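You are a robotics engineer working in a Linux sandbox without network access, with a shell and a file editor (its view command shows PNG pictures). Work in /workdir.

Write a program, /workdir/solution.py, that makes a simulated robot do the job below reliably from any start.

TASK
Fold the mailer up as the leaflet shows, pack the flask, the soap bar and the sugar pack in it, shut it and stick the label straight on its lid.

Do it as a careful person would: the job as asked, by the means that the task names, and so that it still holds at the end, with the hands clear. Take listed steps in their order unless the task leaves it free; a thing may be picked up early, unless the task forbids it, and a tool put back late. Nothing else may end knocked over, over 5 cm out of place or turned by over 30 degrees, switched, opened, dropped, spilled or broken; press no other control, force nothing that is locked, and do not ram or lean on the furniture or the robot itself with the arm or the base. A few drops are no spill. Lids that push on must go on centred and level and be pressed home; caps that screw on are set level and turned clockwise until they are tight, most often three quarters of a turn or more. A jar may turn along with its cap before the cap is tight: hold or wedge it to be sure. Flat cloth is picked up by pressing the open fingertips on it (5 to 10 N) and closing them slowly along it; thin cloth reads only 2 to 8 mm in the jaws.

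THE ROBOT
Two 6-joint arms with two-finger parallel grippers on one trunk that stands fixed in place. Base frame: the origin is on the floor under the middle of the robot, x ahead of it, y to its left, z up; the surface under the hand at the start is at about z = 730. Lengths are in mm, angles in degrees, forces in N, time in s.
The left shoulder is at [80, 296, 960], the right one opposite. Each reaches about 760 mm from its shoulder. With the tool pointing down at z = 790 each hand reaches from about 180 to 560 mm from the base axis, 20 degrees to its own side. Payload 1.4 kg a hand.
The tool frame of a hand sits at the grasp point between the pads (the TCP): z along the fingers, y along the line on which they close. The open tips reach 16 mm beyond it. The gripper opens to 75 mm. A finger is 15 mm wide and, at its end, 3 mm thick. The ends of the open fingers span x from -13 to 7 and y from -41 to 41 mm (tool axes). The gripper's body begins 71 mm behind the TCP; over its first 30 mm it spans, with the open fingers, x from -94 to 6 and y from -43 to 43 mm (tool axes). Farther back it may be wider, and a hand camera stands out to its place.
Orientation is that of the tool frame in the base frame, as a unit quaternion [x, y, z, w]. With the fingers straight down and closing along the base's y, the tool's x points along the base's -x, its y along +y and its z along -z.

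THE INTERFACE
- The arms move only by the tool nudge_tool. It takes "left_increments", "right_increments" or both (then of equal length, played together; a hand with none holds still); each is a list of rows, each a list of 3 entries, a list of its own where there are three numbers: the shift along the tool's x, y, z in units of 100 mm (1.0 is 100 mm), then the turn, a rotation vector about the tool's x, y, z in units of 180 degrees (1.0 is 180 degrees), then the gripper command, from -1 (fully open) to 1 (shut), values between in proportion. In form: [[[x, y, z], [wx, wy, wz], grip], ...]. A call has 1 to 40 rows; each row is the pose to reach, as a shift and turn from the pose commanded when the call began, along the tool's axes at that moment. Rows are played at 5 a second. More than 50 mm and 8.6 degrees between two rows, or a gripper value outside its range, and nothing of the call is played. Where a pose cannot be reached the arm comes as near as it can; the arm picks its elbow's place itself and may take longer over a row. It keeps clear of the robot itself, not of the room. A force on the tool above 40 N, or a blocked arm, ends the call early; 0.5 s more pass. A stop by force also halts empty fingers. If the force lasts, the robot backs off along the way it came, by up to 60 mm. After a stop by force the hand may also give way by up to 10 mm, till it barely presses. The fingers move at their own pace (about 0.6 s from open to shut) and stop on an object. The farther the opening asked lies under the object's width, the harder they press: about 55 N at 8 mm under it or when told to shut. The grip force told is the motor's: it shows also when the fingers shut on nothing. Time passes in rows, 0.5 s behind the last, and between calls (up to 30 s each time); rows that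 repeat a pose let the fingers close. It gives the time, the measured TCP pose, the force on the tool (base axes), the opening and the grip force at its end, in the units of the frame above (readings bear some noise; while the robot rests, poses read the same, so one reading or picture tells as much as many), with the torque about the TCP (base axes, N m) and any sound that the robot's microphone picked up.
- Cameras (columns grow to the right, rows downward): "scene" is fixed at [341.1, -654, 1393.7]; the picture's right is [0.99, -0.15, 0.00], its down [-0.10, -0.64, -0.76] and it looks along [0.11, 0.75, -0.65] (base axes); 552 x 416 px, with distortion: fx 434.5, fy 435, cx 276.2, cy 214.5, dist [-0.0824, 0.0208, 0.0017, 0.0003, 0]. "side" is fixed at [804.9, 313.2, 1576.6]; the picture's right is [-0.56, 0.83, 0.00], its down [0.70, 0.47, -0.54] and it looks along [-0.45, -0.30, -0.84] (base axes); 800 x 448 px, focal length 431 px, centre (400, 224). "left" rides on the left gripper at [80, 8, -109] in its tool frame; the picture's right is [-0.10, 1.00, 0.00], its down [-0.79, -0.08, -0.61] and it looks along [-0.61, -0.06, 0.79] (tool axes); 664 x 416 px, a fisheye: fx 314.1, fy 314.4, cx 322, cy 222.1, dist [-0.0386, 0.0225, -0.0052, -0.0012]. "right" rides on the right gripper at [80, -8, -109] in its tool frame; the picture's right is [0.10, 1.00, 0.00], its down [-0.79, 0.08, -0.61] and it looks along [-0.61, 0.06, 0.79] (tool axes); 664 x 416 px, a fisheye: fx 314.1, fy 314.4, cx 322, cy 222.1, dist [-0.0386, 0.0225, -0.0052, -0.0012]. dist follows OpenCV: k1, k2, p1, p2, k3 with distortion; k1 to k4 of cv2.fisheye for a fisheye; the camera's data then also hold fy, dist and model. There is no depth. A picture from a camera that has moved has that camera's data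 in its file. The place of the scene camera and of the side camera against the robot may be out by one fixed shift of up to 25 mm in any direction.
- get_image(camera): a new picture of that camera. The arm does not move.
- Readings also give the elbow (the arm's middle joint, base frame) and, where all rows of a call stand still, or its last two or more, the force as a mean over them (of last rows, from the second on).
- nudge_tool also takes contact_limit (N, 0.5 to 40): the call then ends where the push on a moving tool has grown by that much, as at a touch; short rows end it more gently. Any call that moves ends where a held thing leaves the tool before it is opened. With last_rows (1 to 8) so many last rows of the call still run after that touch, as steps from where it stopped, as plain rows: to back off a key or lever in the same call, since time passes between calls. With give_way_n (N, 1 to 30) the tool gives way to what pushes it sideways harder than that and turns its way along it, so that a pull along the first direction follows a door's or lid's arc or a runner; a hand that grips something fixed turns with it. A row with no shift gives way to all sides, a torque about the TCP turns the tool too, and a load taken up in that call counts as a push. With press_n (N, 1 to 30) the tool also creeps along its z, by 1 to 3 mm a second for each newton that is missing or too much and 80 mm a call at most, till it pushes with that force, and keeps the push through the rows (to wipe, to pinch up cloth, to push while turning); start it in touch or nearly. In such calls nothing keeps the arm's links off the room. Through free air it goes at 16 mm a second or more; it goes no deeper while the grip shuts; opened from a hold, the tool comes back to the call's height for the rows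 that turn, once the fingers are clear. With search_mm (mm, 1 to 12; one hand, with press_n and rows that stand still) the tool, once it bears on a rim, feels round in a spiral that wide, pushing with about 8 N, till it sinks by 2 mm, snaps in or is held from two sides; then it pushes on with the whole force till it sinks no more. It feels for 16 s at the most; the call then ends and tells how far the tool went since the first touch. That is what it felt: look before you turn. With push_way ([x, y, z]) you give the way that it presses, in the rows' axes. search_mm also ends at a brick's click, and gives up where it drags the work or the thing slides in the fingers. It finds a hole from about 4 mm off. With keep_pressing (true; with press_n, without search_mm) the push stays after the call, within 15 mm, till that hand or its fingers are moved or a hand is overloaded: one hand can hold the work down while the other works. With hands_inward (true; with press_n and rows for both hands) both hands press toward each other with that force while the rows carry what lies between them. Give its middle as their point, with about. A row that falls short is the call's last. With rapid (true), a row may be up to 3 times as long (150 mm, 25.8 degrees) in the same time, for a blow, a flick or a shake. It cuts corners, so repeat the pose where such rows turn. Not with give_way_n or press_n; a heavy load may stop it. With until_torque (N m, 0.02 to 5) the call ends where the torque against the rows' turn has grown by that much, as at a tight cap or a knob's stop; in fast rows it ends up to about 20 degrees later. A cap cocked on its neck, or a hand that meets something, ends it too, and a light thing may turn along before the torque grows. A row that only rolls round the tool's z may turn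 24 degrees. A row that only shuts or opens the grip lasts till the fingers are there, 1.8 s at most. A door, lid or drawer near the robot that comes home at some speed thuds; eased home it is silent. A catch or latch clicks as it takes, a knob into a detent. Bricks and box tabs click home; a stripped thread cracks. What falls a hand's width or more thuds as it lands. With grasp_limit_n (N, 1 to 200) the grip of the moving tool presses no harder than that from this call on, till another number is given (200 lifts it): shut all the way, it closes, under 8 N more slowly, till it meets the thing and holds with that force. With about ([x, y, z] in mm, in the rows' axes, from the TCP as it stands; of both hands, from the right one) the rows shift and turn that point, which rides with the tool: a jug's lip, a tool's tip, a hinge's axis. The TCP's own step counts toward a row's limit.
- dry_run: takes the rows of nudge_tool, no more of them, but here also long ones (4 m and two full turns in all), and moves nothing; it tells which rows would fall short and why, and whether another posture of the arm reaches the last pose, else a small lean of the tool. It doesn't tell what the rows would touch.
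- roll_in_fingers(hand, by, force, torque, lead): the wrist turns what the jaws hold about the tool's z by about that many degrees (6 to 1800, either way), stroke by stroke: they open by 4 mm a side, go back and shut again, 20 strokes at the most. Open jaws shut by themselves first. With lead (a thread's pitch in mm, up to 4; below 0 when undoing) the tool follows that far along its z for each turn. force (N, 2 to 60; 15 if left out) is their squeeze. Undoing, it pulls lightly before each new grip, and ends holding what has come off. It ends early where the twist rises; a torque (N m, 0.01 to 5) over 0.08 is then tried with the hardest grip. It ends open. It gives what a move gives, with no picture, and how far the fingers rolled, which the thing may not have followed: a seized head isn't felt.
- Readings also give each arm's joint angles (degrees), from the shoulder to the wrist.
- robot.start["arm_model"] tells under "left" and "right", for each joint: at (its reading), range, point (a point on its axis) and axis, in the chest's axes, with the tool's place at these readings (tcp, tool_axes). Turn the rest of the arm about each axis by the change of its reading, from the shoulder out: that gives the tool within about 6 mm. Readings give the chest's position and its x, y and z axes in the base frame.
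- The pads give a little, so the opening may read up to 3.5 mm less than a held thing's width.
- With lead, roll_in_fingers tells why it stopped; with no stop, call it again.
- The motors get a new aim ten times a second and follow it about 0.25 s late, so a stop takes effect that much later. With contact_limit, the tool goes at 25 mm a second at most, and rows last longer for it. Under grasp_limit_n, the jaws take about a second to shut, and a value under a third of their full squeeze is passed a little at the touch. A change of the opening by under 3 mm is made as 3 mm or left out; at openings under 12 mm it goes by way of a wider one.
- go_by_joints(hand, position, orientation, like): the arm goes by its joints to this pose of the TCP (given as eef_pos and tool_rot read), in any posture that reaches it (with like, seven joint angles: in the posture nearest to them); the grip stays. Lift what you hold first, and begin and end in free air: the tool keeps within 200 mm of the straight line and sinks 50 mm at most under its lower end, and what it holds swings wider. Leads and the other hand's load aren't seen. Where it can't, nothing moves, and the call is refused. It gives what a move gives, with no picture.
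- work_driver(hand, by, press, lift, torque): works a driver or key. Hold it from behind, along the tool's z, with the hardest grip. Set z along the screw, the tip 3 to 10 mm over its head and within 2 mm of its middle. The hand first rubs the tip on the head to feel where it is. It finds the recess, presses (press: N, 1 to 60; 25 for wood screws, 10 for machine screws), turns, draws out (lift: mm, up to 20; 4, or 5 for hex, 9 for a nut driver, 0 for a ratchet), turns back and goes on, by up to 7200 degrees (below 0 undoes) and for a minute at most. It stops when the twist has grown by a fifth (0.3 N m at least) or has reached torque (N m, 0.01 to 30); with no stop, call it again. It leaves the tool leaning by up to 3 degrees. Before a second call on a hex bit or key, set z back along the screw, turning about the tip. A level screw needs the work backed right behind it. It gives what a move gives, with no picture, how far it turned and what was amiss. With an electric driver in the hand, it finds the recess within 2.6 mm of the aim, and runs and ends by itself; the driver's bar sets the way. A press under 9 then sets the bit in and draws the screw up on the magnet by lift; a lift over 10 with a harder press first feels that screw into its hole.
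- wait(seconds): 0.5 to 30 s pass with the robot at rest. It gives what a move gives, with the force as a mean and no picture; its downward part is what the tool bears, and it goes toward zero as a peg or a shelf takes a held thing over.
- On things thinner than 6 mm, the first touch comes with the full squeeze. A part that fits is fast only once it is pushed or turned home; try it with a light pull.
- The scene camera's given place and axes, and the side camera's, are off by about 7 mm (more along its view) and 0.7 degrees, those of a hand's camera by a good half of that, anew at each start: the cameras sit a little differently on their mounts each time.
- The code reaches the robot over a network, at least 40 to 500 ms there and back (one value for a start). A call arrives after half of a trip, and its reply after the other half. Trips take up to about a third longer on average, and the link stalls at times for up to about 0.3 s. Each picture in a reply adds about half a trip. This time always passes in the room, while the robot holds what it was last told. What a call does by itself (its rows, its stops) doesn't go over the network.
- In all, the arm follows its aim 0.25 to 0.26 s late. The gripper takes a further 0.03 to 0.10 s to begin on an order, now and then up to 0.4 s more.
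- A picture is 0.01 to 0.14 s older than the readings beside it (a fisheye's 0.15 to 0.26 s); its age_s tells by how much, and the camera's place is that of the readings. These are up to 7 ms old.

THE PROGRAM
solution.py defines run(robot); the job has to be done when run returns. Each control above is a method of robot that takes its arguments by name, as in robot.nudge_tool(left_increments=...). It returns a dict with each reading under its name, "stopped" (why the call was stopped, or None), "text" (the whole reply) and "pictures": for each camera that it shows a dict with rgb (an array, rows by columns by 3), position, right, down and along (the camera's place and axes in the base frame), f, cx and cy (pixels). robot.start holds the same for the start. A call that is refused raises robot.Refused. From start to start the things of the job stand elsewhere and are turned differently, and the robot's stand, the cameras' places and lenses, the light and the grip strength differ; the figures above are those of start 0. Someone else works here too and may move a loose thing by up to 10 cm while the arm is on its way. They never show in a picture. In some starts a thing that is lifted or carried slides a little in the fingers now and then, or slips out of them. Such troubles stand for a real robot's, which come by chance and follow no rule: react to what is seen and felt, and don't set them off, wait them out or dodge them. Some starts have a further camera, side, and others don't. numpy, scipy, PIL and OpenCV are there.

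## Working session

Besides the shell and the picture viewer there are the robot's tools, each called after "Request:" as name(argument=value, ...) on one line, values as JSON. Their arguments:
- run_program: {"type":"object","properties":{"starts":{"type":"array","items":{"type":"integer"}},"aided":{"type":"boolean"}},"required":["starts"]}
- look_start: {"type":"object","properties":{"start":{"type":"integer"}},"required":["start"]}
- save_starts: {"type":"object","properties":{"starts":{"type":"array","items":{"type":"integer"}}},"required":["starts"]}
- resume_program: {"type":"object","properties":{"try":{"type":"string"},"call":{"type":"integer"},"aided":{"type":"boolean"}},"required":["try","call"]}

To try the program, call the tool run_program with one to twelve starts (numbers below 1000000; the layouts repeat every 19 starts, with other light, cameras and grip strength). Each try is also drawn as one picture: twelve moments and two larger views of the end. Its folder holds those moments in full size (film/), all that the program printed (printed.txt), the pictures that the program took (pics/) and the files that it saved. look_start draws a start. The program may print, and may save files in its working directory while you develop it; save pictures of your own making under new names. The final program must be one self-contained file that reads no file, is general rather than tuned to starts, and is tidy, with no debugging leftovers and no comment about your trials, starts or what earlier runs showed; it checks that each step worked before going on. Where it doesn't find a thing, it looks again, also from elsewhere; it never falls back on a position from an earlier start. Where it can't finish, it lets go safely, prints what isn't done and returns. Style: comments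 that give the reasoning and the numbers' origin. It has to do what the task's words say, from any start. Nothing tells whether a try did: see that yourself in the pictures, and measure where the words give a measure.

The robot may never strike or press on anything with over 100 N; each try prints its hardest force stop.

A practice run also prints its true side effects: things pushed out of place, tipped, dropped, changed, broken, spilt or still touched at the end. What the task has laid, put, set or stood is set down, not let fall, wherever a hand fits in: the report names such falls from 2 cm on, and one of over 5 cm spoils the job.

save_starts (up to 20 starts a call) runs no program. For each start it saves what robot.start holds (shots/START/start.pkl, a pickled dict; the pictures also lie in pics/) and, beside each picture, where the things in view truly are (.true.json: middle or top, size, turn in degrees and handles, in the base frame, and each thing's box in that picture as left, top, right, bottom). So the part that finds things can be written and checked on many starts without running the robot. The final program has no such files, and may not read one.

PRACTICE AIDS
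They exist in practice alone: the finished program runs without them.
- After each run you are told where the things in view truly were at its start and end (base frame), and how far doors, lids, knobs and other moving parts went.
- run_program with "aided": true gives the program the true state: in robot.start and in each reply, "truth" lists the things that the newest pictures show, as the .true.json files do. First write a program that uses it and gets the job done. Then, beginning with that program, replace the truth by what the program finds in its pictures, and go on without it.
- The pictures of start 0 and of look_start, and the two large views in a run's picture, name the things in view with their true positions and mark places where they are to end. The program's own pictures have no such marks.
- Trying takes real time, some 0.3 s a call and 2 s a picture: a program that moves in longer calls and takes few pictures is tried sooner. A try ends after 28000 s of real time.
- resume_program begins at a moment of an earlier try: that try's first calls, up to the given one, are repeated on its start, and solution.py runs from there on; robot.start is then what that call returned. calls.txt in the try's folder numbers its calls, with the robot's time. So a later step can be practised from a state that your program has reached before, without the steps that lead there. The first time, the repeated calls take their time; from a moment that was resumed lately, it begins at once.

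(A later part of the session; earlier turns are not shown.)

View /workdir/start0/pics/000_scene.png

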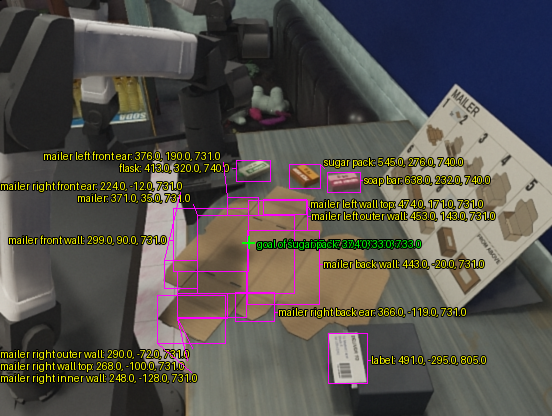

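View /workdir/start0/pics/000_side.png

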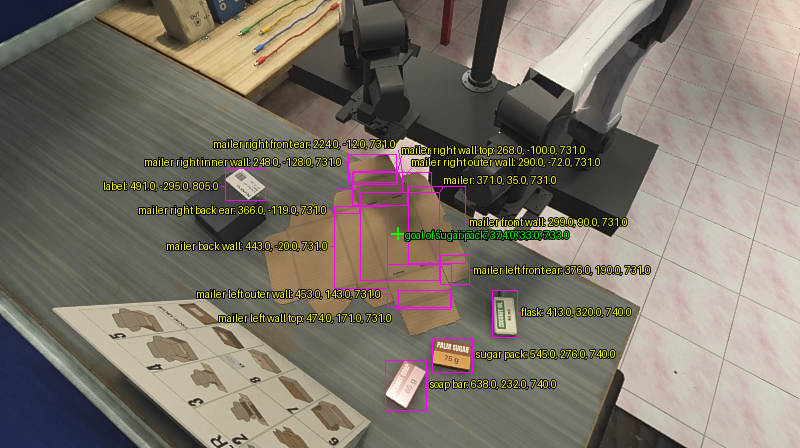

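```bash
cd /workdir && ls runs/* | head -80; cat shots/12/pics/*scene*.true.json | python3 -c "
import json,sys
d=json.load(sys.stdin)
for t in d['things']: print(t)
print({k:v for k,v in d.items() if k!='things'})"
```

```text
runs/002_start0:
calls.txt
film
film.png
pics
printed.txt
solution.py

runs/003_start0:
calls.txt
film
film.png
pics
printed.txt
solution.py

runs/004_start0:
calls.txt
film
film.png
log.pkl
log.txt
pics
printed.txt
solution.py

runs/005_start12:
calls.txt
film
film.png
log.pkl
log.txt
mark_cal.pkl
pics
printed.txt
solution.py

runs/006_start12:
calls.txt
film
film.png
log.pkl
log.txt
pics
printed.txt
solution.py

runs/007_start12:
calls.txt
film
film.png
log.pkl
log.txt
mark_cal.pkl
pics
printed.txt
solution.py

runs/008_start12:
calls.txt
film
film.png
log.pkl
log.txt
pics
printed.txt
solution.py

runs/009_start12:
calls.txt
film
film.png
log.pkl
log.txt
pics
printed.txt
solution.py
{'name': 'mailer', 'centre': [333.0, 29.0, 731.0], 'size': [206.0, 118.0, 3.0], 'yaw': -96.0, 'tilt': 0, 'foot_top_z': [730.0, 733.0], 'box': [215, 215, 286, 271]}
{'name': 'flask', 'centre': [311.0, 352.0, 740.0], 'size': [93.0, 44.0, 20.0], 'yaw': 73.0, 'tilt': 0, 'foot_top_z': [730.0, 750.0], 'box': [260, 165, 284, 184]}
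{'name': 'mailer inside', 'top': [337.0, 28.0, 733.0], 'size': [162.0, 91.0], 'yaw': -96.0}
{'name': 'soap bar', 'centre': [614.0, 364.0, 740.0], 'size': [74.0, 46.0, 20.0], 'yaw': 105.0, 'tilt': 0, 'foot_top_z': [730.0, 750.0], 'box': [361, 176, 381, 194]}
{'name': 'sugar pack', 'centre': [465.0, 290.0, 740.0], 'size': [70.0, 48.0, 20.0], 'yaw': -25.0, 'tilt': 0, 'foot_top_z': [730.0, 750.0], 'box': [305, 182, 333, 202]}
{'name': 'label', 'centre': [519.0, -341.0, 805.0], 'size': [85.0, 46.0, 0.0], 'yaw': -88.0, 'tilt': 0, 'foot_top_z': [805.0, 806.0], 'box': [274, 325, 305, 363]}
{'name': 'mailer left inner wall', 'centre': [355.0, 231.0, 731.0], 'handles': [[357.0, 255.0, 731.0]], 'moves': 'turns', 'axis': [0.99, -0.11, 0.0], 'pivot': [351.0, 201.0, 731.0], 'now': 0.0, 'shut_open': [90.0, 0.0], 'box': [256, 190, 299, 208]}
{'name': 'mailer right front ear', 'centre': [231.0, -87.0, 731.0], 'handles': [[232.0, -108.0, 731.0]], 'moves': 'turns', 'axis': [-0.99, 0.11, 0.0], 'pivot': [231.0, -61.0, 731.0], 'now': -0.0, 'shut_open': [90.0, 0.0], 'box': [189, 254, 214, 273]}
{'name': 'mailer right outer wall', 'centre': [318.0, -106.0, 731.0], 'moves': 'turns', 'axis': [-0.99, 0.11, 0.0], 'pivot': [322.0, -74.0, 731.0], 'now': -0.0, 'shut_open': [90.0, 0.0], 'box': [203, 260, 258, 289]}
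{'name': 'mailer front wall', 'centre': [243.0, 38.0, 731.0], 'moves': 'turns', 'axis': [0.11, 0.99, 0.0], 'pivot': [274.0, 35.0, 731.0], 'now': 0.0, 'shut_open': [90.0, 0.0], 'box': [193, 210, 246, 260]}
{'name': 'mailer left wall top', 'centre': [351.0, 197.0, 731.0], 'moves': 'turns', 'axis': [0.99, -0.11, 0.0], 'pivot': [351.0, 194.0, 731.0], 'now': 0.0, 'shut_open': [90.0, 0.0], 'box': [256, 202, 293, 210]}
{'name': 'mailer right wall top', 'centre': [315.0, -140.0, 731.0], 'moves': 'turns', 'axis': [-0.99, 0.11, 0.0], 'pivot': [315.0, -137.0, 731.0], 'now': 0.0, 'shut_open': [90.0, 0.0], 'box': [204, 276, 247, 290]}
{'name': 'mailer right inner wall', 'centre': [311.0, -174.0, 731.0], 'handles': [[309.0, -198.0, 731.0]], 'moves': 'turns', 'axis': [-0.99, 0.11, 0.0], 'pivot': [314.0, -144.0, 731.0], 'now': 0.0, 'shut_open': [90.0, 0.0], 'box': [193, 278, 246, 308]}
{'name': 'mailer left outer wall', 'centre': [347.0, 163.0, 731.0], 'moves': 'turns', 'axis': [0.99, -0.11, 0.0], 'pivot': [344.0, 131.0, 731.0], 'now': -0.0, 'shut_open': [90.0, 0.0], 'box': [246, 202, 293, 223]}
{'name': 'mailer right back ear', 'centre': [408.0, -106.0, 731.0], 'handles': [[402.0, -127.0, 731.0]], 'moves': 'turns', 'axis': [-0.99, 0.11, 0.0], 'pivot': [413.0, -81.0, 731.0], 'now': 0.0, 'shut_open': [90.0, 0.0], 'box': [252, 271, 282, 290]}
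{'name': 'mailer back wall', 'centre': [423.0, 19.0, 731.0], 'moves': 'turns', 'axis': [-0.11, -0.99, 0.0], 'pivot': [392.0, 22.0, 731.0], 'now': -0.0, 'shut_open': [90.0, 0.0], 'box': [259, 224, 307, 277]}
{'time_s': 0.0}
```

```bash
cd /workdir && cat >> exp/common.py <<'EOF'

TIP = np.array([0, 0, 16.0])
def axes(z, x):
    z = unit(z); x = unit(np.asarray(x, float) - np.dot(x, z) * z)
    return np.c_[x, np.cross(z, x), z]
def hand_at(M, p, R, point=TIP):
    return M @ pose(p, R) @ pose(-np.asarray(point, float))
def where(b, h, M, point=TIP):
    return apply(inv(M) @ b.arms[h].true_pose(), point).round(1)
def watch(b, h, M, eye, target, up=(0, 0, 1)):
    """put the hand's camera at eye looking at target (mailer frame)"""
    z = unit(np.subtract(target, eye)); x = unit(np.cross(z, up)); y = np.cross(z, x)
    return M @ pose(eye, np.c_[-x, -y, z]) @ inv(b.arms[h].lens)
EOF
cat > exp/p1.py <<'EOF'
def experiment(d):
    b = d.restore(); tr = b.tracker; M = tr.M; look = looker(d, b)
    R = axes([0, 0, -1], [-1, 0, 0])
    b.go('right', pose([330, -330, 900], ori(30, 0)), watch(b, 'right', M, [260, -90, 130], [0, -70, 0]))
    b.go('left', hand_at(M, [-60, 0, 120], R), hand_at(M, [-40, 0, 12], R), opening=0)
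    for z in (8, 5, 3, 1, -1, -3, -6, -10, -14):
        b.go('left', hand_at(M, [-40, 0, z], R))
        d.say(z, where(b, 'left', M), b.arms['left'].force)
        if z in (8, -3): b.picture('right')
    b.go('left', hand_at(M, [-40, 0, 25], R), opening=75)
    b.go('left', hand_at(M, [-50, -91, 15], R))
    b.picture('right'); b.picture('left')
    for z in (6, 2, 0, -2, -4):
        b.go('left', hand_at(M, [-50, -91, z], R))
        d.say(z, where(b, 'left', M), b.arms['left'].force)
    b.picture('right'); b.picture('left'); d.mark('down')
    d.say(d.angles())
    for o in (70, 65, 60, 50, 40):
        b.go('left', hand_at(M, [-50, -91, -4], R), opening=o, hold=4)
        b.picture('right')
        d.say(o, b.arms['left'].width, b.arms['left'].squeeze, where(b, 'left', M), b.arms['left'].force, d.angles())
EOF
python3 tools/build.py p1 7 cal && python3 tools/mock.py
```

```text
resume 007_start12 call 32
mock ok, calls 34
```

Request:
resume_program(try="007_start12", call=32, aided=true)

```text
start 12: the program ran to its end; ended at 137 s after 34 calls; force stops 0; side effects: po box front is still touched; picture: runs/010_start12/film.png
truly, at the start (base frame, mm): mailer middle [333.0, 29.0, 731.0], turned -96.0 degrees; flask middle [311.0, 352.0, 740.0], turned 73.0 degrees; mailer inside top [337.0, 28.0, 733.0], turned -96.0 degrees; soap bar middle [614.0, 364.0, 740.0], turned 105.0 degrees; sugar pack middle [465.0, 290.0, 740.0], turned -25.0 degrees; label middle [519.0, -341.0, 805.0], turned -88.0 degrees; mailer left inner wall middle [355.0, 231.0, 731.0], turned to 0.0 degrees (shut 90.0, open 0.0); mailer right front ear middle [231.0, -87.0, 731.0], turned to -0.0 degrees (shut 90.0, open 0.0); mailer right outer wall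 middle [318.0, -106.0, 731.0], turned to -0.0 degrees (shut 90.0, open 0.0); mailer front wall middle [243.0, 38.0, 731.0], turned to 0.0 degrees (shut 90.0, open 0.0); mailer left wall top middle [351.0, 197.0, 731.0], turned to 0.0 degrees (shut 90.0, open 0.0); mailer right wall top middle [315.0, -140.0, 731.0], turned to 0.0 degrees (shut 90.0, open 0.0); mailer right inner wall middle [311.0, -174.0, 731.0], turned to 0.0 degrees (shut 90.0, open 0.0); mailer left outer wall middle [347.0, 163.0, 731.0], turned to -0.0 degrees (shut 90.0, open 0.0); mailer right back ear middle [408.0, -106.0, 731.0], turned to 0.0 degrees (shut 90.0, open 0.0); mailer back wall middle [423.0, 19.0, 731.0], turned to -0.0 degrees (shut 90.0, open 0.0)
truly, at the end (base frame, mm): mailer middle [326.0, 29.0, 732.0], turned -96.0 degrees; flask middle [311.0, 352.0, 740.0], turned 73.0 degrees; mailer inside top [330.0, 28.0, 733.0], turned -96.0 degrees; soap bar middle [614.0, 364.0, 740.0], turned 105.0 degrees; sugar pack middle [465.0, 290.0, 740.0], turned -25.0 degrees; label middle [519.0, -341.0, 805.0], turned -88.0 degrees; mailer front wall middle [236.0, 38.0, 731.0], turned to 0.0 degrees (shut 90.0, open 0.0); mailer right front ear middle [225.0, -88.0, 732.0], turned to 0.0 degrees (shut 90.0, open 0.0); mailer left front ear middle [249.0, 163.0, 732.0], turned to 0.0 degrees (shut 90.0, open 0.0); mailer right outer wall middle [313.0, -105.0, 732.0], turned to 0.0 degrees (shut 90.0, open 0.0); mailer right wall top middle [310.0, -140.0, 732.0], turned to -0.0 degrees (shut 90.0, open 0.0); mailer right inner wall middle [306.0, -174.0, 732.0], turned to 0.0 degrees (shut 90.0, open 0.0); mailer left outer wall middle [339.0, 163.0, 732.0], turned to 0.0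 degrees (shut 90.0, open 0.0); mailer left wall top middle [342.0, 198.0, 732.0], turned to 0.0 degrees (shut 90.0, open 0.0); mailer left inner wall middle [346.0, 232.0, 732.0], turned to 0.0 degrees (shut 90.0, open 0.0); mailer right back ear middle [403.0, -105.0, 732.0], turned to 0.0 degrees (shut 90.0, open 0.0)
truly, parts that move: mailer left inner wall turns from 90 (shut) to 0 (open) degrees: 0 at the start, 0 to 0 on the way, 0 at the end; mailer right front ear turns from 90 (shut) to 0 (open) degrees: -0 at the start, -0 to -0 on the way, 0 at the end; mailer right outer wall turns from 90 (shut) to 0 (open) degrees: -0 at the start, -0 to -0 on the way, 0 at the end; mailer front wall turns from 90 (shut) to 0 (open) degrees: 0 at the start, 0 to 0 on the way, 0 at the end; mailer left wall top turns from 90 (shut) to 0 (open) degrees: 0 at the start, 0 to 0 on the way, 0 at the end; mailer right wall top turns from 90 (shut) to 0 (open) degrees: 0 at the start, 0 to 0 on the way, -0 at the end; mailer right inner wall turns from 90 (shut) to 0 (open) degrees: 0 at the start, 0 to 0 on the way, 0 at the end; mailer left outer wall turns from 90 (shut) to 0 (open) degrees: -0 at the start, -0 to -0 on the way, 0 at the end
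```

```bash
cd /workdir && cat runs/010*/log.txt; cat > tools/pics.py <<'EOF'
import sys; sys.path.insert(0,'/workdir/tools')
from lib import *
"""pics.py RUN CAM [ncol] [scale] [sel] [crop]: sheet of a run's pictures"""
run=int(sys.argv[1]); cams=sys.argv[2].split(','); n=int(sys.argv[3]) if len(sys.argv)>3 else 3; sc=float(sys.argv[4]) if len(sys.argv)>4 else 0.6
L=log(run); n0=int(open(glob.glob(f'/workdir/runs/{run:03d}_*/solution.py')[0]).read().split('\nN0 = ')[-1].split('\n')[0])
ims=[]
for i,(name,kw,r,ex) in enumerate(L):
    if name=='get_image' and kw['camera'] in cams:
        im=np.ascontiguousarray(r['pictures'][kw['camera']]['rgb'])
        if kw['camera'] in HANDS: im=np.ascontiguousarray(im[::-1,::-1])
        if len(sys.argv)>6:
            x0,y0,x1,y1=eval(sys.argv[6]); im=im[y0:y1,x0:x1]
        im=cv2.resize(im,None,fx=sc,fy=sc,interpolation=cv2.INTER_AREA if sc<1 else cv2.INTER_CUBIC)
        cv2.putText(im,f'{len(ims)}:{n0+i}',(3,14),0,0.5,(255,255,0),1); ims.append(im)
if len(sys.argv)>5 and sys.argv[5]!=':':
    s=sys.argv[5]; ims=eval(f'ims[{s}]') if ':' in s else [ims[int(k)] for k in s.split(',')]
save(sheet(ims,n)); print(len(ims))
EOF
python3 tools/pics.py 10 right,left 3 0.7
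```

```text
[35] 8 [-41.7  -0.8   7.2] [ 1.3 -1.3  1.9]
[37] 5 [-40.3  -1.1   3. ] [-5.   5.5  2.2]
[38] 3 [-41.   -0.2   3.6] [-0.5 -0.4 -1.2]
[39] 1 [-39.8  -0.5   2.7] [ 0.5 -0.3  2.5]
[40] -1 [-40.4   0.6   2.9] [-2.1  0.2  4.9]
[41] -3 [-39.4  -0.7   2.7] [-2.4  3.2  8. ]
[43] -6 [-40.2  -0.    2.3] [-4.   2.5  9.1]
[44] -10 [-39.6  -1.    2.1] [-2.1  2.8 11.7]
[45] -14 [-40.2  -0.    2.3] [-5.6  4.1 15.2]
[50] 6 [-49.7 -89.8   7.2] [-0.3 -0.8  2.7]
[51] 2 [-51.7 -92.4   2.6] [ 0.5 -0.8  3.8]
[52] 0 [-52.  -92.1   2.3] [-5.3  4.5  5.3]
[53] -2 [-51.7 -92.3   2.4] [-1.  -1.   8.8]
[54] -4 [-52.  -92.1   2.3] [-1.  -0.7  9.2]
[56] MARK down
[56] M[326.0, 29.0, 731.0] -96.0 t0 fw=0 lfe=0 liw=0 low=0 lwt=0 rbe=0 rfe=0 riw=0 row=0 rwt=-0
[58] 70 69.4 0.4 [-51.1 -91.8   2. ] [ 0.3 -0.5 10.6] M[326.0, 29.0, 731.0] -96.0 t0 fw=-0 lfe=0 liw=0 low=0 lwt=0 rbe=0 rfe=0 riw=0 row=0 rwt=-0
[60] 65 64.6 1.3 [-51.4 -91.2   2.2] [-1.2  0.3  9.5] M[326.0, 29.0, 731.0] -96.0 t0 fw=-0 lfe=0 liw=0 low=0 lwt=0 rbe=0 rfe=0 riw=0 row=0 rwt=-0
[62] 60 59.8 1.2 [-51.2 -91.7   2. ] [-0.4 -0.2  9.5] M[326.0, 29.0, 732.0] -96.0 t0 fw=-0 lfe=0 liw=0 low=0 lwt=0 rbe=0 rfe=0 riw=0 row=-0 rwt=-0
[64] 50 50.2 0.9 [-51.2 -91.    2.1] [-0.4  0.7 10.2] M[326.0, 29.0, 732.0] -96.0 t0 fw=-0 lfe=0 liw=0 low=0 lwt=0 rbe=0 rfe=0 riw=0 row=0 rwt=-0
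[66] 40 40.6 2.2 [-50.7 -91.4   2.1] [-0.4  1.2 10.2] M[326.0, 29.0, 732.0] -96.0 t0 fw=0 lfe=0 liw=0 low=0 lwt=0 rbe=0 rfe=0 riw=0 row=0 rwt=-0
11
```

View /workdir/v/a.png

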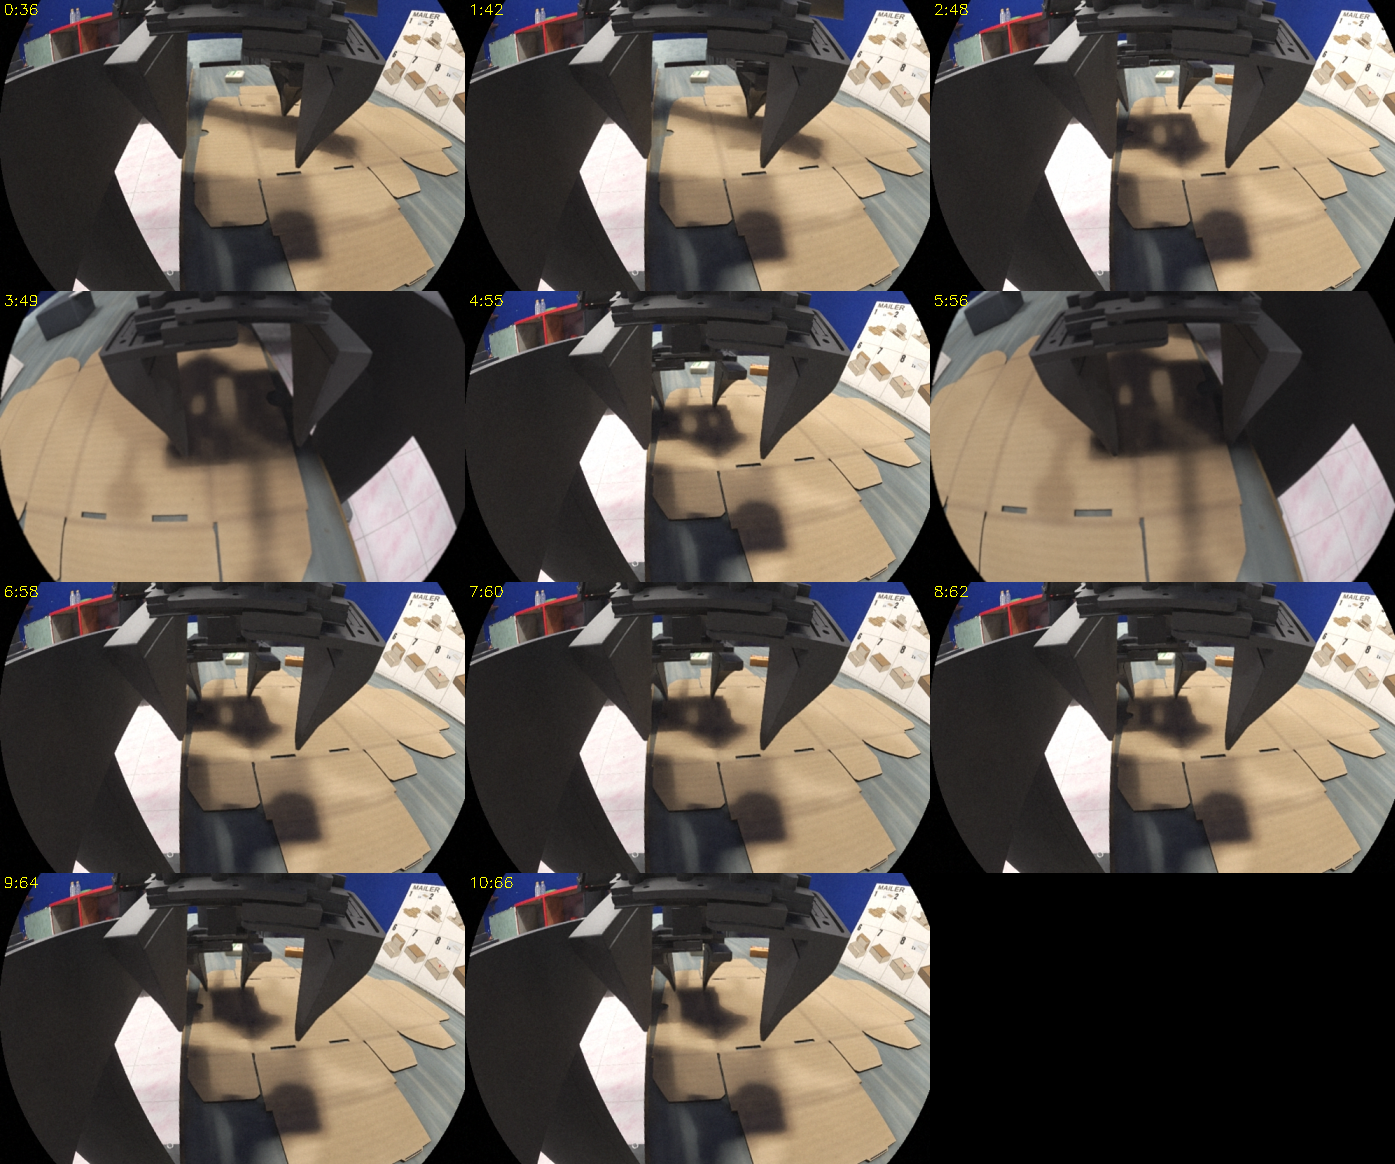

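```bash
cd /workdir && python3 - <<'EOF'
s=open('src/bot.py').read()
old=s[s.index("    def move(self"):s.index("    def go(self")]
new='''    def move(self, paths, openings=None, speed=25, hold=2, **options):
        """Lead each hand through its poses, all in step; speed is in mm per row (5 rows a second).
        A hand's opening is one value, set at once, or a list with a value for each pose."""
        legs = len(next(iter(paths.values())))
        paths = {hand: [self.arms[hand].true_pose(self.arms[hand].goal, 0)] + list(path) for hand, path in paths.items()}
        stops = {}
        for hand in paths:
            value = (openings or {}).get(hand, self.arms[hand].opening)
            stops[hand] = [value] * (legs + 1) if np.isscalar(value) else [self.arms[hand].opening, *value]
        joints = {hand: [] for hand in paths}
        widths = {hand: [] for hand in paths}
        for leg in range(legs):
            gaps = np.array([gap(path[leg], path[leg + 1]) for path in paths.values()]).max(0)
            jaws = max(abs(stop[leg + 1] - stop[leg]) for stop in stops.values())
            count = int(max(max(gaps[0], jaws) / speed, gaps[1] / min(5, speed / 2))) + 1
            for hand, path in paths.items():
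                arm = self.arms[hand]
                for t in np.arange(1, count + 1) / count:
                    T = between(path[leg], path[leg + 1], t)
                    q, miss = arm.solve(T, joints[hand][-1] if joints[hand] else arm.goal)
                    if miss > 3:
                        raise Failure(f'the {hand} hand cannot reach {T[:3, 3].round()} {q.round()}')
                    joints[hand].append(q)
                    widths[hand].append(float((1 - t) * stops[hand][leg] + t * stops[hand][leg + 1]))
        commands = {}
        for hand, qs in joints.items():
            arm = self.arms[hand]
            commands[hand] = self.lead(arm, qs)
            commands[hand] += commands[hand][-1:] * hold
            widths[hand] += widths[hand][-1:] * hold
            arm.goal = qs[-1]
        return self.send(commands, widths, **options)

'''
open('src/bot.py','w').write(s.replace(old,new))
EOF
cat > exp/p2.py <<'EOF'
def experiment(d):
    b = d.restore(); tr = b.tracker; M = tr.M; look = looker(d, b); L = b.arms['left']
    R = axes([0, 0, -1], [-1, 0, 0])
    sgn = np.sign(R[1, 1])
    def T(a, o, Y=-54, Z=3): return hand_at(M, [-50, Y, Z], rot('x', -a) @ R, [0, sgn * o / 2, 16])
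    b.go('right', pose([330, -330, 900], ori(30, 0)), watch(b, 'right', M, [200, -110, 110], [-50, -70, 30]))
    b.go('left', hand_at(M, [-60, 0, 120], R), T(-4, 75, Z=25), opening=75)
    b.go('left', T(-4, 75, Z=10), speed=8); b.go('left', T(-4, 75, Z=-5), speed=8)
    def st(tag):
        b.picture('right')
        d.say(tag, L.width, L.squeeze, where(b, 'left', M, [0, sgn * L.width / 2, 16]), where(b, 'left', M, [0, -sgn * L.width / 2, 16]), L.force, d.angles())
    st('down'); d.mark('down')
    for a, o in ((-4, 69), (-4, 64), (2, 61), (8, 58), (14, 55), (20, 52)):
        b.go('left', T(a, o, Z=-5), opening=[o], hold=3, speed=4)
        st((a, o))
EOF
python3 tools/build.py p2 7 cal && python3 tools/mock.py
```

```text
resume 007_start12 call 32
mock ok, calls 17
```

Request:
resume_program(try="007_start12", call=32, aided=true)

```text
start 12: the program ran to its end; ended at 113 s after 17 calls; force stops 0; side effects: none; picture: runs/011_start12/film.png
truly, at the start (base frame, mm): mailer middle [333.0, 29.0, 731.0], turned -96.0 degrees; flask middle [311.0, 352.0, 740.0], turned 73.0 degrees; mailer inside top [337.0, 28.0, 733.0], turned -96.0 degrees; soap bar middle [614.0, 364.0, 740.0], turned 105.0 degrees; sugar pack middle [465.0, 290.0, 740.0], turned -25.0 degrees; label middle [519.0, -341.0, 805.0], turned -88.0 degrees; mailer left inner wall middle [355.0, 231.0, 731.0], turned to 0.0 degrees (shut 90.0, open 0.0); mailer right front ear middle [231.0, -87.0, 731.0], turned to -0.0 degrees (shut 90.0, open 0.0); mailer right outer wall middle [318.0, -106.0, 731.0], turned to -0.0 degrees (shut 90.0, open 0.0); mailer front wall middle [243.0, 38.0, 731.0], turned to 0.0 degrees (shut 90.0, open 0.0); mailer left wall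 top middle [351.0, 197.0, 731.0], turned to 0.0 degrees (shut 90.0, open 0.0); mailer right wall top middle [315.0, -140.0, 731.0], turned to 0.0 degrees (shut 90.0, open 0.0); mailer right inner wall middle [311.0, -174.0, 731.0], turned to 0.0 degrees (shut 90.0, open 0.0); mailer left outer wall middle [347.0, 163.0, 731.0], turned to -0.0 degrees (shut 90.0, open 0.0); mailer right back ear middle [408.0, -106.0, 731.0], turned to 0.0 degrees (shut 90.0, open 0.0); mailer back wall middle [423.0, 19.0, 731.0], turned to -0.0 degrees (shut 90.0, open 0.0)
truly, at the end (base frame, mm): mailer middle [333.0, 29.0, 731.0], turned -96.0 degrees; flask middle [311.0, 352.0, 740.0], turned 73.0 degrees; mailer inside top [337.0, 28.0, 733.0], turned -96.0 degrees; soap bar middle [614.0, 364.0, 740.0], turned 105.0 degrees; sugar pack middle [465.0, 290.0, 740.0], turned -25.0 degrees; label middle [519.0, -341.0, 805.0], turned -88.0 degrees; mailer right front ear middle [231.0, -87.0, 731.0], turned to -0.0 degrees (shut 90.0, open 0.0); mailer front wall middle [243.0, 38.0, 731.0], turned to 0.0 degrees (shut 90.0, open 0.0); mailer right outer wall middle [318.0, -106.0, 731.0], turned to -0.0 degrees (shut 90.0, open 0.0); mailer left outer wall middle [347.0, 163.0, 731.0], turned to -0.0 degrees (shut 90.0, open 0.0); mailer left front ear middle [258.0, 163.0, 731.0], turned to -0.0 degrees (shut 90.0, open 0.0); mailer right wall top middle [315.0, -140.0, 731.0], turned to 0.0 degrees (shut 90.0, open 0.0); mailer left wall top middle [351.0, 197.0, 731.0], turned to 0.0 degrees (shut 90.0, open 0.0); mailer back wall middle [423.0, 19.0, 731.0], turned to -0.0 degrees (shut 90.0, open 0.0); mailer right inner wall middle [311.0, -174.0, 731.0], turned to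 0.0 degrees (shut 90.0, open 0.0); mailer left back ear middle [435.0, 144.0, 731.0], turned to 0.0 degrees (shut 90.0, open 0.0)
truly, parts that move: mailer left inner wall turns from 90 (shut) to 0 (open) degrees: 0 at the start, 0 to 0 on the way, 0 at the end; mailer right front ear turns from 90 (shut) to 0 (open) degrees: -0 at the start, -0 to -0 on the way, -0 at the end; mailer right outer wall turns from 90 (shut) to 0 (open) degrees: -0 at the start, -0 to -0 on the way, -0 at the end; mailer front wall turns from 90 (shut) to 0 (open) degrees: 0 at the start, 0 to 0 on the way, 0 at the end; mailer left wall top turns from 90 (shut) to 0 (open) degrees: 0 at the start, 0 to 0 on the way, 0 at the end; mailer right wall top turns from 90 (shut) to 0 (open) degrees: 0 at the start, 0 to 0 on the way, 0 at the end; mailer right inner wall turns from 90 (shut) to 0 (open) degrees: 0 at the start, 0 to 0 on the way, 0 at the end; mailer left outer wall turns from 90 (shut) to 0 (open) degrees: -0 at the start, -0 to -0 on the way, -0 at the end
```

```bash
cd /workdir && cat runs/011*/log.txt; python3 tools/pics.py 11 right 4 1.5 : 230,80,450,280
```

```text
[34] ODD None ['left hand out of reach, approached as far as the arm can: row 24 (row 24: the arm would meet the other arm; short by 19.0 mm and 0.0 degrees)']
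[35] ODD None ['left hand out of reach, approached as far as the arm can: row 1 (row 1: the arm would meet the other arm; short by 4.0 mm and 0.0 degrees)']
[36] ODD None ['left hand out of reach, approached as far as the arm can: row 1 (row 1: the arm would meet the other arm; short by 7.0 mm and 1.0 degrees)']
[37] down 74.9 0.0 [-53.8 -11.   68.5] [-53.6 -85.9  65.2] [ 4.7 -3.5 -1.2] M[333.0, 29.0, 731.0] -96.0 t0 bw=-0 fw=0 lbe=0 lfe=-0 low=-0 lwt=0 rfe=-0 riw=0 row=-0 rwt=0
[37] MARK down
[39] (-4, 69) 69.1 0.1 [-54.1 -10.8  72.4] [-53.8 -79.9  69.2] [-3.   3.3 -3.1] M[333.0, 29.0, 731.0] -96.0 t0 bw=-0 fw=0 lbe=0 lfe=-0 low=-0 lwt=0 rfe=-0 riw=0 row=-0 rwt=0
[41] (-4, 64) 63.0 0.1 [-54.3 -12.8  73.3] [-54.2 -75.7  70.2] [-5.   6.2 -1.4] M[333.0, 29.0, 731.0] -96.0 t0 bw=-0 fw=0 lbe=0 lfe=-0 low=-0 lwt=0 rfe=-0 riw=0 row=-0 rwt=0
[43] (2, 61) 60.2 0.0 [-56.3  -9.6  75.6] [-56.3 -69.7  77.9] [-6.5  5.3 -2.3] M[333.0, 29.0, 731.0] -96.0 t0 bw=-0 fw=0 lbe=0 lfe=-0 low=-0 lwt=0 rfe=-0 riw=0 row=-0 rwt=0
[45] (8, 58) 57.0 0.0 [-59.2  -9.8  77.2] [-59.1 -66.3  85.3] [-7.   6.6 -1.7] M[333.0, 29.0, 731.0] -96.0 t0 bw=-0 fw=0 lbe=0 lfe=-0 low=-0 lwt=0 rfe=-0 riw=0 row=-0 rwt=0
[47] (14, 55) 54.1 0.0 [-50.4  -3.7  81.7] [-50.4 -56.4  94. ] [-5.2  5.1  0.5] M[333.0, 29.0, 731.0] -96.0 t0 bw=-0 fw=0 lbe=0 lfe=-0 low=-0 lwt=0 rfe=-0 riw=0 row=-0 rwt=0
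[49] (20, 52) 50.9 0.1 [-50.6  -6.   81.1] [-50.7 -54.1  98. ] [-8.   5.3 -1.3] M[333.0, 29.0, 731.0] -96.0 t0 bw=-0 fw=0 lbe=0 lfe=-0 low=-0 lwt=0 rfe=-0 riw=0 row=-0 rwt=0
7
```

View /workdir/v/a.png

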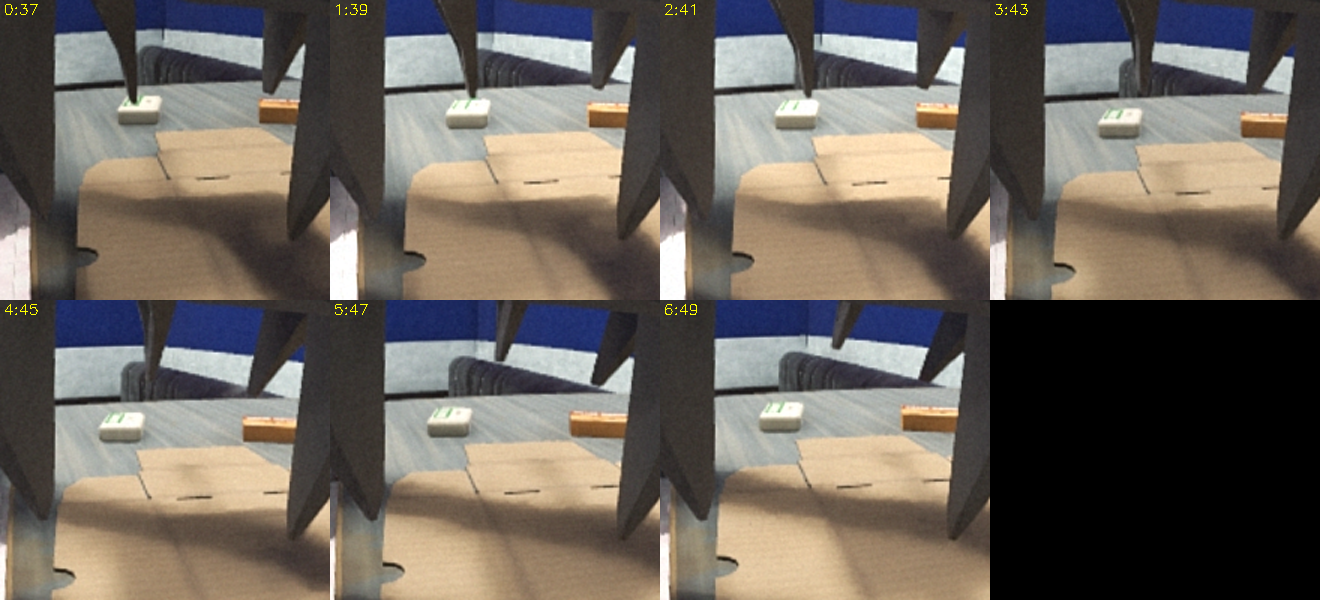

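```bash
cd /workdir && sed -i 's/\[200, -110, 110\], \[-50, -70, 30\]/[270, -110, 90], [-50, -70, 20]/' exp/p2.py && python3 - <<'EOF'
s=open('src/dev.py').read()
s=s.replace("""s.say('ODD', r['stopped'], odd)""","""s.say('ODD', r['stopped'], odd)
            if s.strict and name != 'dry_run' and 'out of reach' in r['text']: raise RuntimeError('guard')""").replace("s.bot = None\n","s.bot = None; s.strict = True\n",1)
open('src/dev.py','w').write(s)
EOF
python3 tools/build.py p2 7 cal && python3 tools/mock.py
```

```text
resume 007_start12 call 32
mock ok, calls 17
```

Request:
resume_program(try="007_start12", call=32)

```text
start 12: the program ran to its end; ended at 85 s after 1 calls; force stops 0; side effects: none; picture: runs/012_start12/film.png
truly, at the start (base frame, mm): mailer middle [333.0, 29.0, 731.0], turned -96.0 degrees; flask middle [311.0, 352.0, 740.0], turned 73.0 degrees; mailer inside top [337.0, 28.0, 733.0], turned -96.0 degrees; soap bar middle [614.0, 364.0, 740.0], turned 105.0 degrees; sugar pack middle [465.0, 290.0, 740.0], turned -25.0 degrees; label middle [519.0, -341.0, 805.0], turned -88.0 degrees; mailer left inner wall middle [355.0, 231.0, 731.0], turned to 0.0 degrees (shut 90.0, open 0.0); mailer right front ear middle [231.0, -87.0, 731.0], turned to -0.0 degrees (shut 90.0, open 0.0); mailer right outer wall middle [318.0, -106.0, 731.0], turned to -0.0 degrees (shut 90.0, open 0.0); mailer front wall middle [243.0, 38.0, 731.0], turned to 0.0 degrees (shut 90.0, open 0.0); mailer left wall top middle [351.0, 197.0, 731.0], turned to 0.0 degrees (shut 90.0, open 0.0); mailer right wall top middle [315.0, -140.0, 731.0], turned to 0.0 degrees (shut 90.0, open 0.0); mailer right inner wall middle [311.0, -174.0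, 731.0], turned to 0.0 degrees (shut 90.0, open 0.0); mailer left outer wall middle [347.0, 163.0, 731.0], turned to -0.0 degrees (shut 90.0, open 0.0); mailer right back ear middle [408.0, -106.0, 731.0], turned to 0.0 degrees (shut 90.0, open 0.0); mailer back wall middle [423.0, 19.0, 731.0], turned to -0.0 degrees (shut 90.0, open 0.0)
truly, at the end (base frame, mm): mailer middle [333.0, 29.0, 731.0], turned -96.0 degrees; flask middle [311.0, 352.0, 740.0], turned 73.0 degrees; mailer inside top [337.0, 28.0, 733.0], turned -96.0 degrees; soap bar middle [614.0, 364.0, 740.0], turned 105.0 degrees; sugar pack middle [465.0, 290.0, 740.0], turned -25.0 degrees; label middle [519.0, -341.0, 805.0], turned -88.0 degrees; mailer right front ear middle [231.0, -87.0, 731.0], turned to -0.0 degrees (shut 90.0, open 0.0); mailer right wall top middle [315.0, -140.0, 731.0], turned to 0.0 degrees (shut 90.0, open 0.0); mailer right outer wall middle [318.0, -106.0, 731.0], turned to -0.0 degrees (shut 90.0, open 0.0); mailer right inner wall middle [311.0, -174.0, 731.0], turned to 0.0 degrees (shut 90.0, open 0.0); mailer front wall middle [243.0, 38.0, 731.0], turned to 0.0 degrees (shut 90.0, open 0.0); mailer right back ear middle [408.0, -106.0, 731.0], turned to 0.0 degrees (shut 90.0, open 0.0); mailer back wall middle [423.0, 19.0, 731.0], turned to -0.0 degrees (shut 90.0, open 0.0); mailer left inner wall middle [355.0, 231.0, 731.0], turned to 0.0 degrees (shut 90.0, open 0.0); mailer right lid wing middle [500.0, -105.0, 731.0], turned to 0.0 degrees (shut 90.0, open 0.0); mailer left wall top middle [351.0, 197.0, 731.0], turned to 0.0 degrees (shut 90.0, open 0.0)
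truly, parts that move: mailer left inner wall turns from 90 (shut) to 0 (open) degrees: 0 at the start, 0 to 0 on the way, 0 at the end; mailer right front ear turns from 90 (shut) to 0 (open) degrees: -0 at the start, -0 to -0 on the way, -0 at the end; mailer right outer wall turns from 90 (shut) to 0 (open) degrees: -0 at the start, -0 to -0 on the way, -0 at the end; mailer front wall turns from 90 (shut) to 0 (open) degrees: 0 at the start, 0 to 0 on the way, 0 at the end; mailer left wall top turns from 90 (shut) to 0 (open) degrees: 0 at the start, 0 to 0 on the way, 0 at the end; mailer right wall top turns from 90 (shut) to 0 (open) degrees: 0 at the start, 0 to 0 on the way, 0 at the end; mailer right inner wall turns from 90 (shut) to 0 (open) degrees: 0 at the start, 0 to 0 on the way, 0 at the end; mailer left outer wall turns from 90 (shut) to 0 (open) degrees: -0 at the start, -0 to -0 on the way, -0 at the end
^^^^^^^^^^^^^^^^^^^^^^^^^^^^^^^^^^^^^^^^^^^^^^^^^^
  File "solution.py", line 616, in move
    return self.send(commands, widths, **options)
           ~~~~~~~~~^^^^^^^^^^^^^^^^^^^^^^^^^^^^^
  File "solution.py", line 571, in send
    self.read(self.robot.nudge_tool(**rows, **options))
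              ~~~~~~~~~~~~~~~~~~~~~^^^^^^^^^^^^^^^^^^^
  File "solution.py", line 651, in call
    if s.strict and name != 'dry_run' and 'out of reach' in r['text']: raise RuntimeError('guard')
                                                                       ^^^^^^^^^^^^^^^^^^^^^^^^^^^
RuntimeError: guard
```

```bash
cd /workdir && cat runs/012*/log.txt; python3 tools/pics.py 12 right 4 1.5 : 230,80,450,280
```

```text
[33] ODD None ["right hand out of reach, approached as far as the arm can: row 18 (row 18: the arm would meet the robot's body; short by 10.0 mm and 2.0 degrees)"]
[33] Traceback (most recent call last):
  File "solution.py", line 678, in run
    experiment(d)
    ~~~~~~~~~~^^^
  File "solution.py", line 728, in experiment
    b.go('right', pose([330, -330, 900], ori(30, 0)), watch(b, 'right', M, [270, -110, 90], [-50, -70, 20]))
    ~~~~^^^^^^^^^^^^^^^^^^^^^^^^^^^^^^^^^^^^^^^^^^^^^^^^^^^^^^^^^^^^^^^^^^^^^^^^^^^^^^^^^^^^^^^^^^^^^^^^^^^^
  File "solution.py", line 619, in go
    return self.move({hand: path}, {} if opening is None else {hand: opening}, **options)
           ~~~~~~~~~^^^^^^^^^^^^^^^^^^^^^^^^^^^^^^^^^^^^^^^^^^^^^^^^^^^^^^^^^^^^^^^^^^^^^
  File "solution.py", line 616, in move
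    return self.send(commands, widths, **options)
           ~~~~~~~~~^^^^^^^^^^^^^^^^^^^^^^^^^^^^^
  File "solution.py", line 571, in send
    self.read(self.robot.nudge_tool(**rows, **options))
              ~~~~~~~~~~~~~~~~~~~~~^^^^^^^^^^^^^^^^^^^
  File "solution.py", line 651, in call
    if s.strict and name != 'dry_run' and 'out of reach' in r['text']: raise RuntimeError('guard')
                                                                       ^^^^^^^^^^^^^^^^^^^^^^^^^^^
RuntimeError: guard
Traceback (most recent call last):
  File "/workdir/tools/pics.py", line 17, in <module>
    save(sheet(ims,n)); print(len(ims))
         ~~~~~^^^^^^^
  File "/workdir/tools/lib.py", line 11, in sheet
    h=max(i.shape[0] for i in ims); w=max(i.shape[1] for i in ims)
ValueError: max() iterable argument is empty
```

View /workdir/v/a.png

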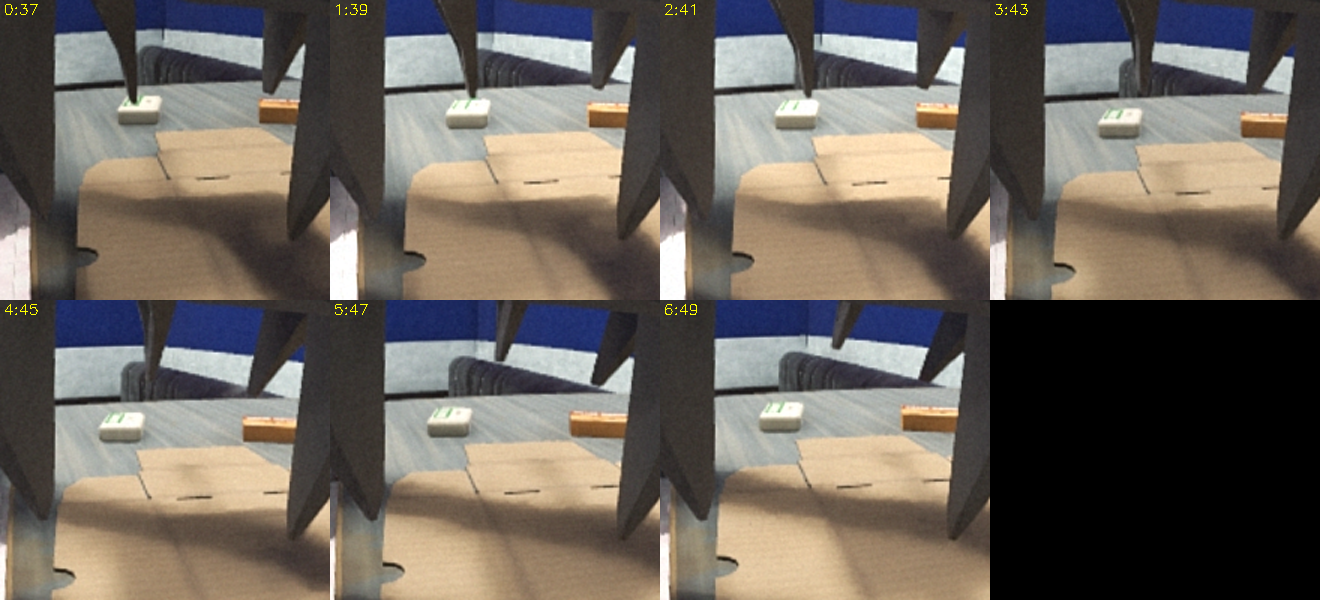

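```bash
cd /workdir && sed -i 's/\[270, -110, 90\], \[-50, -70, 20\]/[260, -90, 130], [0, -70, 0]/' exp/p2.py && sed -i 's/d.say(traceback.format_exc()); print(traceback.format_exc()\[-600:\])/t = [l[:150] for l in traceback.format_exc().split("\\n") if l.strip(" ~^")]; d.say("\\n".join(t[3:5] + t[-3:]))/' src/dev.py && python3 tools/build.py p2 7 cal && python3 tools/mock.py
```

```text
resume 007_start12 call 32
mock ok, calls 17
```

Request:
resume_program(try="007_start12", call=32, aided=true)

```text
start 12: the program ran to its end; ended at 95 s after 4 calls; force stops 0; side effects: none; picture: runs/013_start12/film.png
truly, at the start (base frame, mm): mailer middle [333.0, 29.0, 731.0], turned -96.0 degrees; flask middle [311.0, 352.0, 740.0], turned 73.0 degrees; mailer inside top [337.0, 28.0, 733.0], turned -96.0 degrees; soap bar middle [614.0, 364.0, 740.0], turned 105.0 degrees; sugar pack middle [465.0, 290.0, 740.0], turned -25.0 degrees; label middle [519.0, -341.0, 805.0], turned -88.0 degrees; mailer left inner wall middle [355.0, 231.0, 731.0], turned to 0.0 degrees (shut 90.0, open 0.0); mailer right front ear middle [231.0, -87.0, 731.0], turned to -0.0 degrees (shut 90.0, open 0.0); mailer right outer wall middle [318.0, -106.0, 731.0], turned to -0.0 degrees (shut 90.0, open 0.0); mailer front wall middle [243.0, 38.0, 731.0], turned to 0.0 degrees (shut 90.0, open 0.0); mailer left wall top middle [351.0, 197.0, 731.0], turned to 0.0 degrees (shut 90.0, open 0.0); mailer right wall top middle [315.0, -140.0, 731.0], turned to 0.0 degrees (shut 90.0, open 0.0); mailer right inner wall middle [311.0, -174.0, 731.0], turned to 0.0 degrees (shut 90.0, open 0.0); mailer left outer wall middle [347.0, 163.0, 731.0], turned to -0.0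 degrees (shut 90.0, open 0.0); mailer right back ear middle [408.0, -106.0, 731.0], turned to 0.0 degrees (shut 90.0, open 0.0); mailer back wall middle [423.0, 19.0, 731.0], turned to -0.0 degrees (shut 90.0, open 0.0)
truly, at the end (base frame, mm): mailer middle [333.0, 29.0, 731.0], turned -96.0 degrees; flask middle [311.0, 352.0, 740.0], turned 73.0 degrees; mailer inside top [337.0, 28.0, 733.0], turned -96.0 degrees; soap bar middle [614.0, 364.0, 740.0], turned 105.0 degrees; sugar pack middle [465.0, 290.0, 740.0], turned -25.0 degrees; label middle [519.0, -341.0, 805.0], turned -88.0 degrees; mailer front wall middle [243.0, 38.0, 731.0], turned to 0.0 degrees (shut 90.0, open 0.0); mailer right front ear middle [231.0, -87.0, 731.0], turned to -0.0 degrees (shut 90.0, open 0.0); mailer left front ear middle [258.0, 163.0, 731.0], turned to -0.0 degrees (shut 90.0, open 0.0); mailer right outer wall middle [318.0, -106.0, 731.0], turned to -0.0 degrees (shut 90.0, open 0.0); mailer right wall top middle [315.0, -140.0, 731.0], turned to 0.0 degrees (shut 90.0, open 0.0); mailer right inner wall middle [311.0, -174.0, 731.0], turned to 0.0 degrees (shut 90.0, open 0.0); mailer left outer wall middle [347.0, 163.0, 731.0], turned to -0.0 degrees (shut 90.0, open 0.0); mailer left wall top middle [351.0, 197.0, 731.0], turned to 0.0 degrees (shut 90.0, open 0.0); mailer left inner wall middle [355.0, 231.0, 731.0], turned to 0.0 degrees (shut 90.0, open 0.0); mailer right back ear middle [408.0, -106.0, 731.0], turned to 0.0 degrees (shut 90.0, open 0.0)
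truly, parts that move: mailer left inner wall turns from 90 (shut) to 0 (open) degrees: 0 at the start, 0 to 0 on the way, 0 at the end; mailer right front ear turns from 90 (shut) to 0 (open) degrees: -0 at the start, -0 to -0 on the way, -0 at the end; mailer right outer wall turns from 90 (shut) to 0 (open) degrees: -0 at the start, -0 to -0 on the way, -0 at the end; mailer front wall turns from 90 (shut) to 0 (open) degrees: 0 at the start, 0 to 0 on the way, 0 at the end; mailer left wall top turns from 90 (shut) to 0 (open) degrees: 0 at the start, 0 to 0 on the way, 0 at the end; mailer right wall top turns from 90 (shut) to 0 (open) degrees: 0 at the start, 0 to 0 on the way, 0 at the end; mailer right inner wall turns from 90 (shut) to 0 (open) degrees: 0 at the start, 0 to 0 on the way, 0 at the end; mailer left outer wall turns from 90 (shut) to 0 (open) degrees: -0 at the start, -0 to -0 on the way, -0 at the end
```

```bash
cd /workdir && cat runs/013*/log.txt; python3 tools/pics.py 13 right 4 2 : 250,80,410,220
```

```text
[36] ODD None ['left hand out of reach, approached as far as the arm can: row 1 (row 1: the arm would meet the other arm; short by 4.0 mm and 1.0 degrees)']
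[36]   File "solution.py", line 730, in experiment
    b.go('left', T(-4, 75, Z=10), speed=8); b.go('left', T(-4, 75, Z=-5), speed=8)
  File "solution.py", line 651, in call
    if s.strict and name != 'dry_run' and 'out of reach' in r['text']: raise RuntimeError('guard')
RuntimeError: guardTraceback (most recent call last):
  File "/workdir/tools/pics.py", line 17, in <module>
    save(sheet(ims,n)); print(len(ims))
         ~~~~~^^^^^^^
  File "/workdir/tools/lib.py", line 11, in sheet
    h=max(i.shape[0] for i in ims); w=max(i.shape[1] for i in ims)
ValueError: max() iterable argument is empty
```

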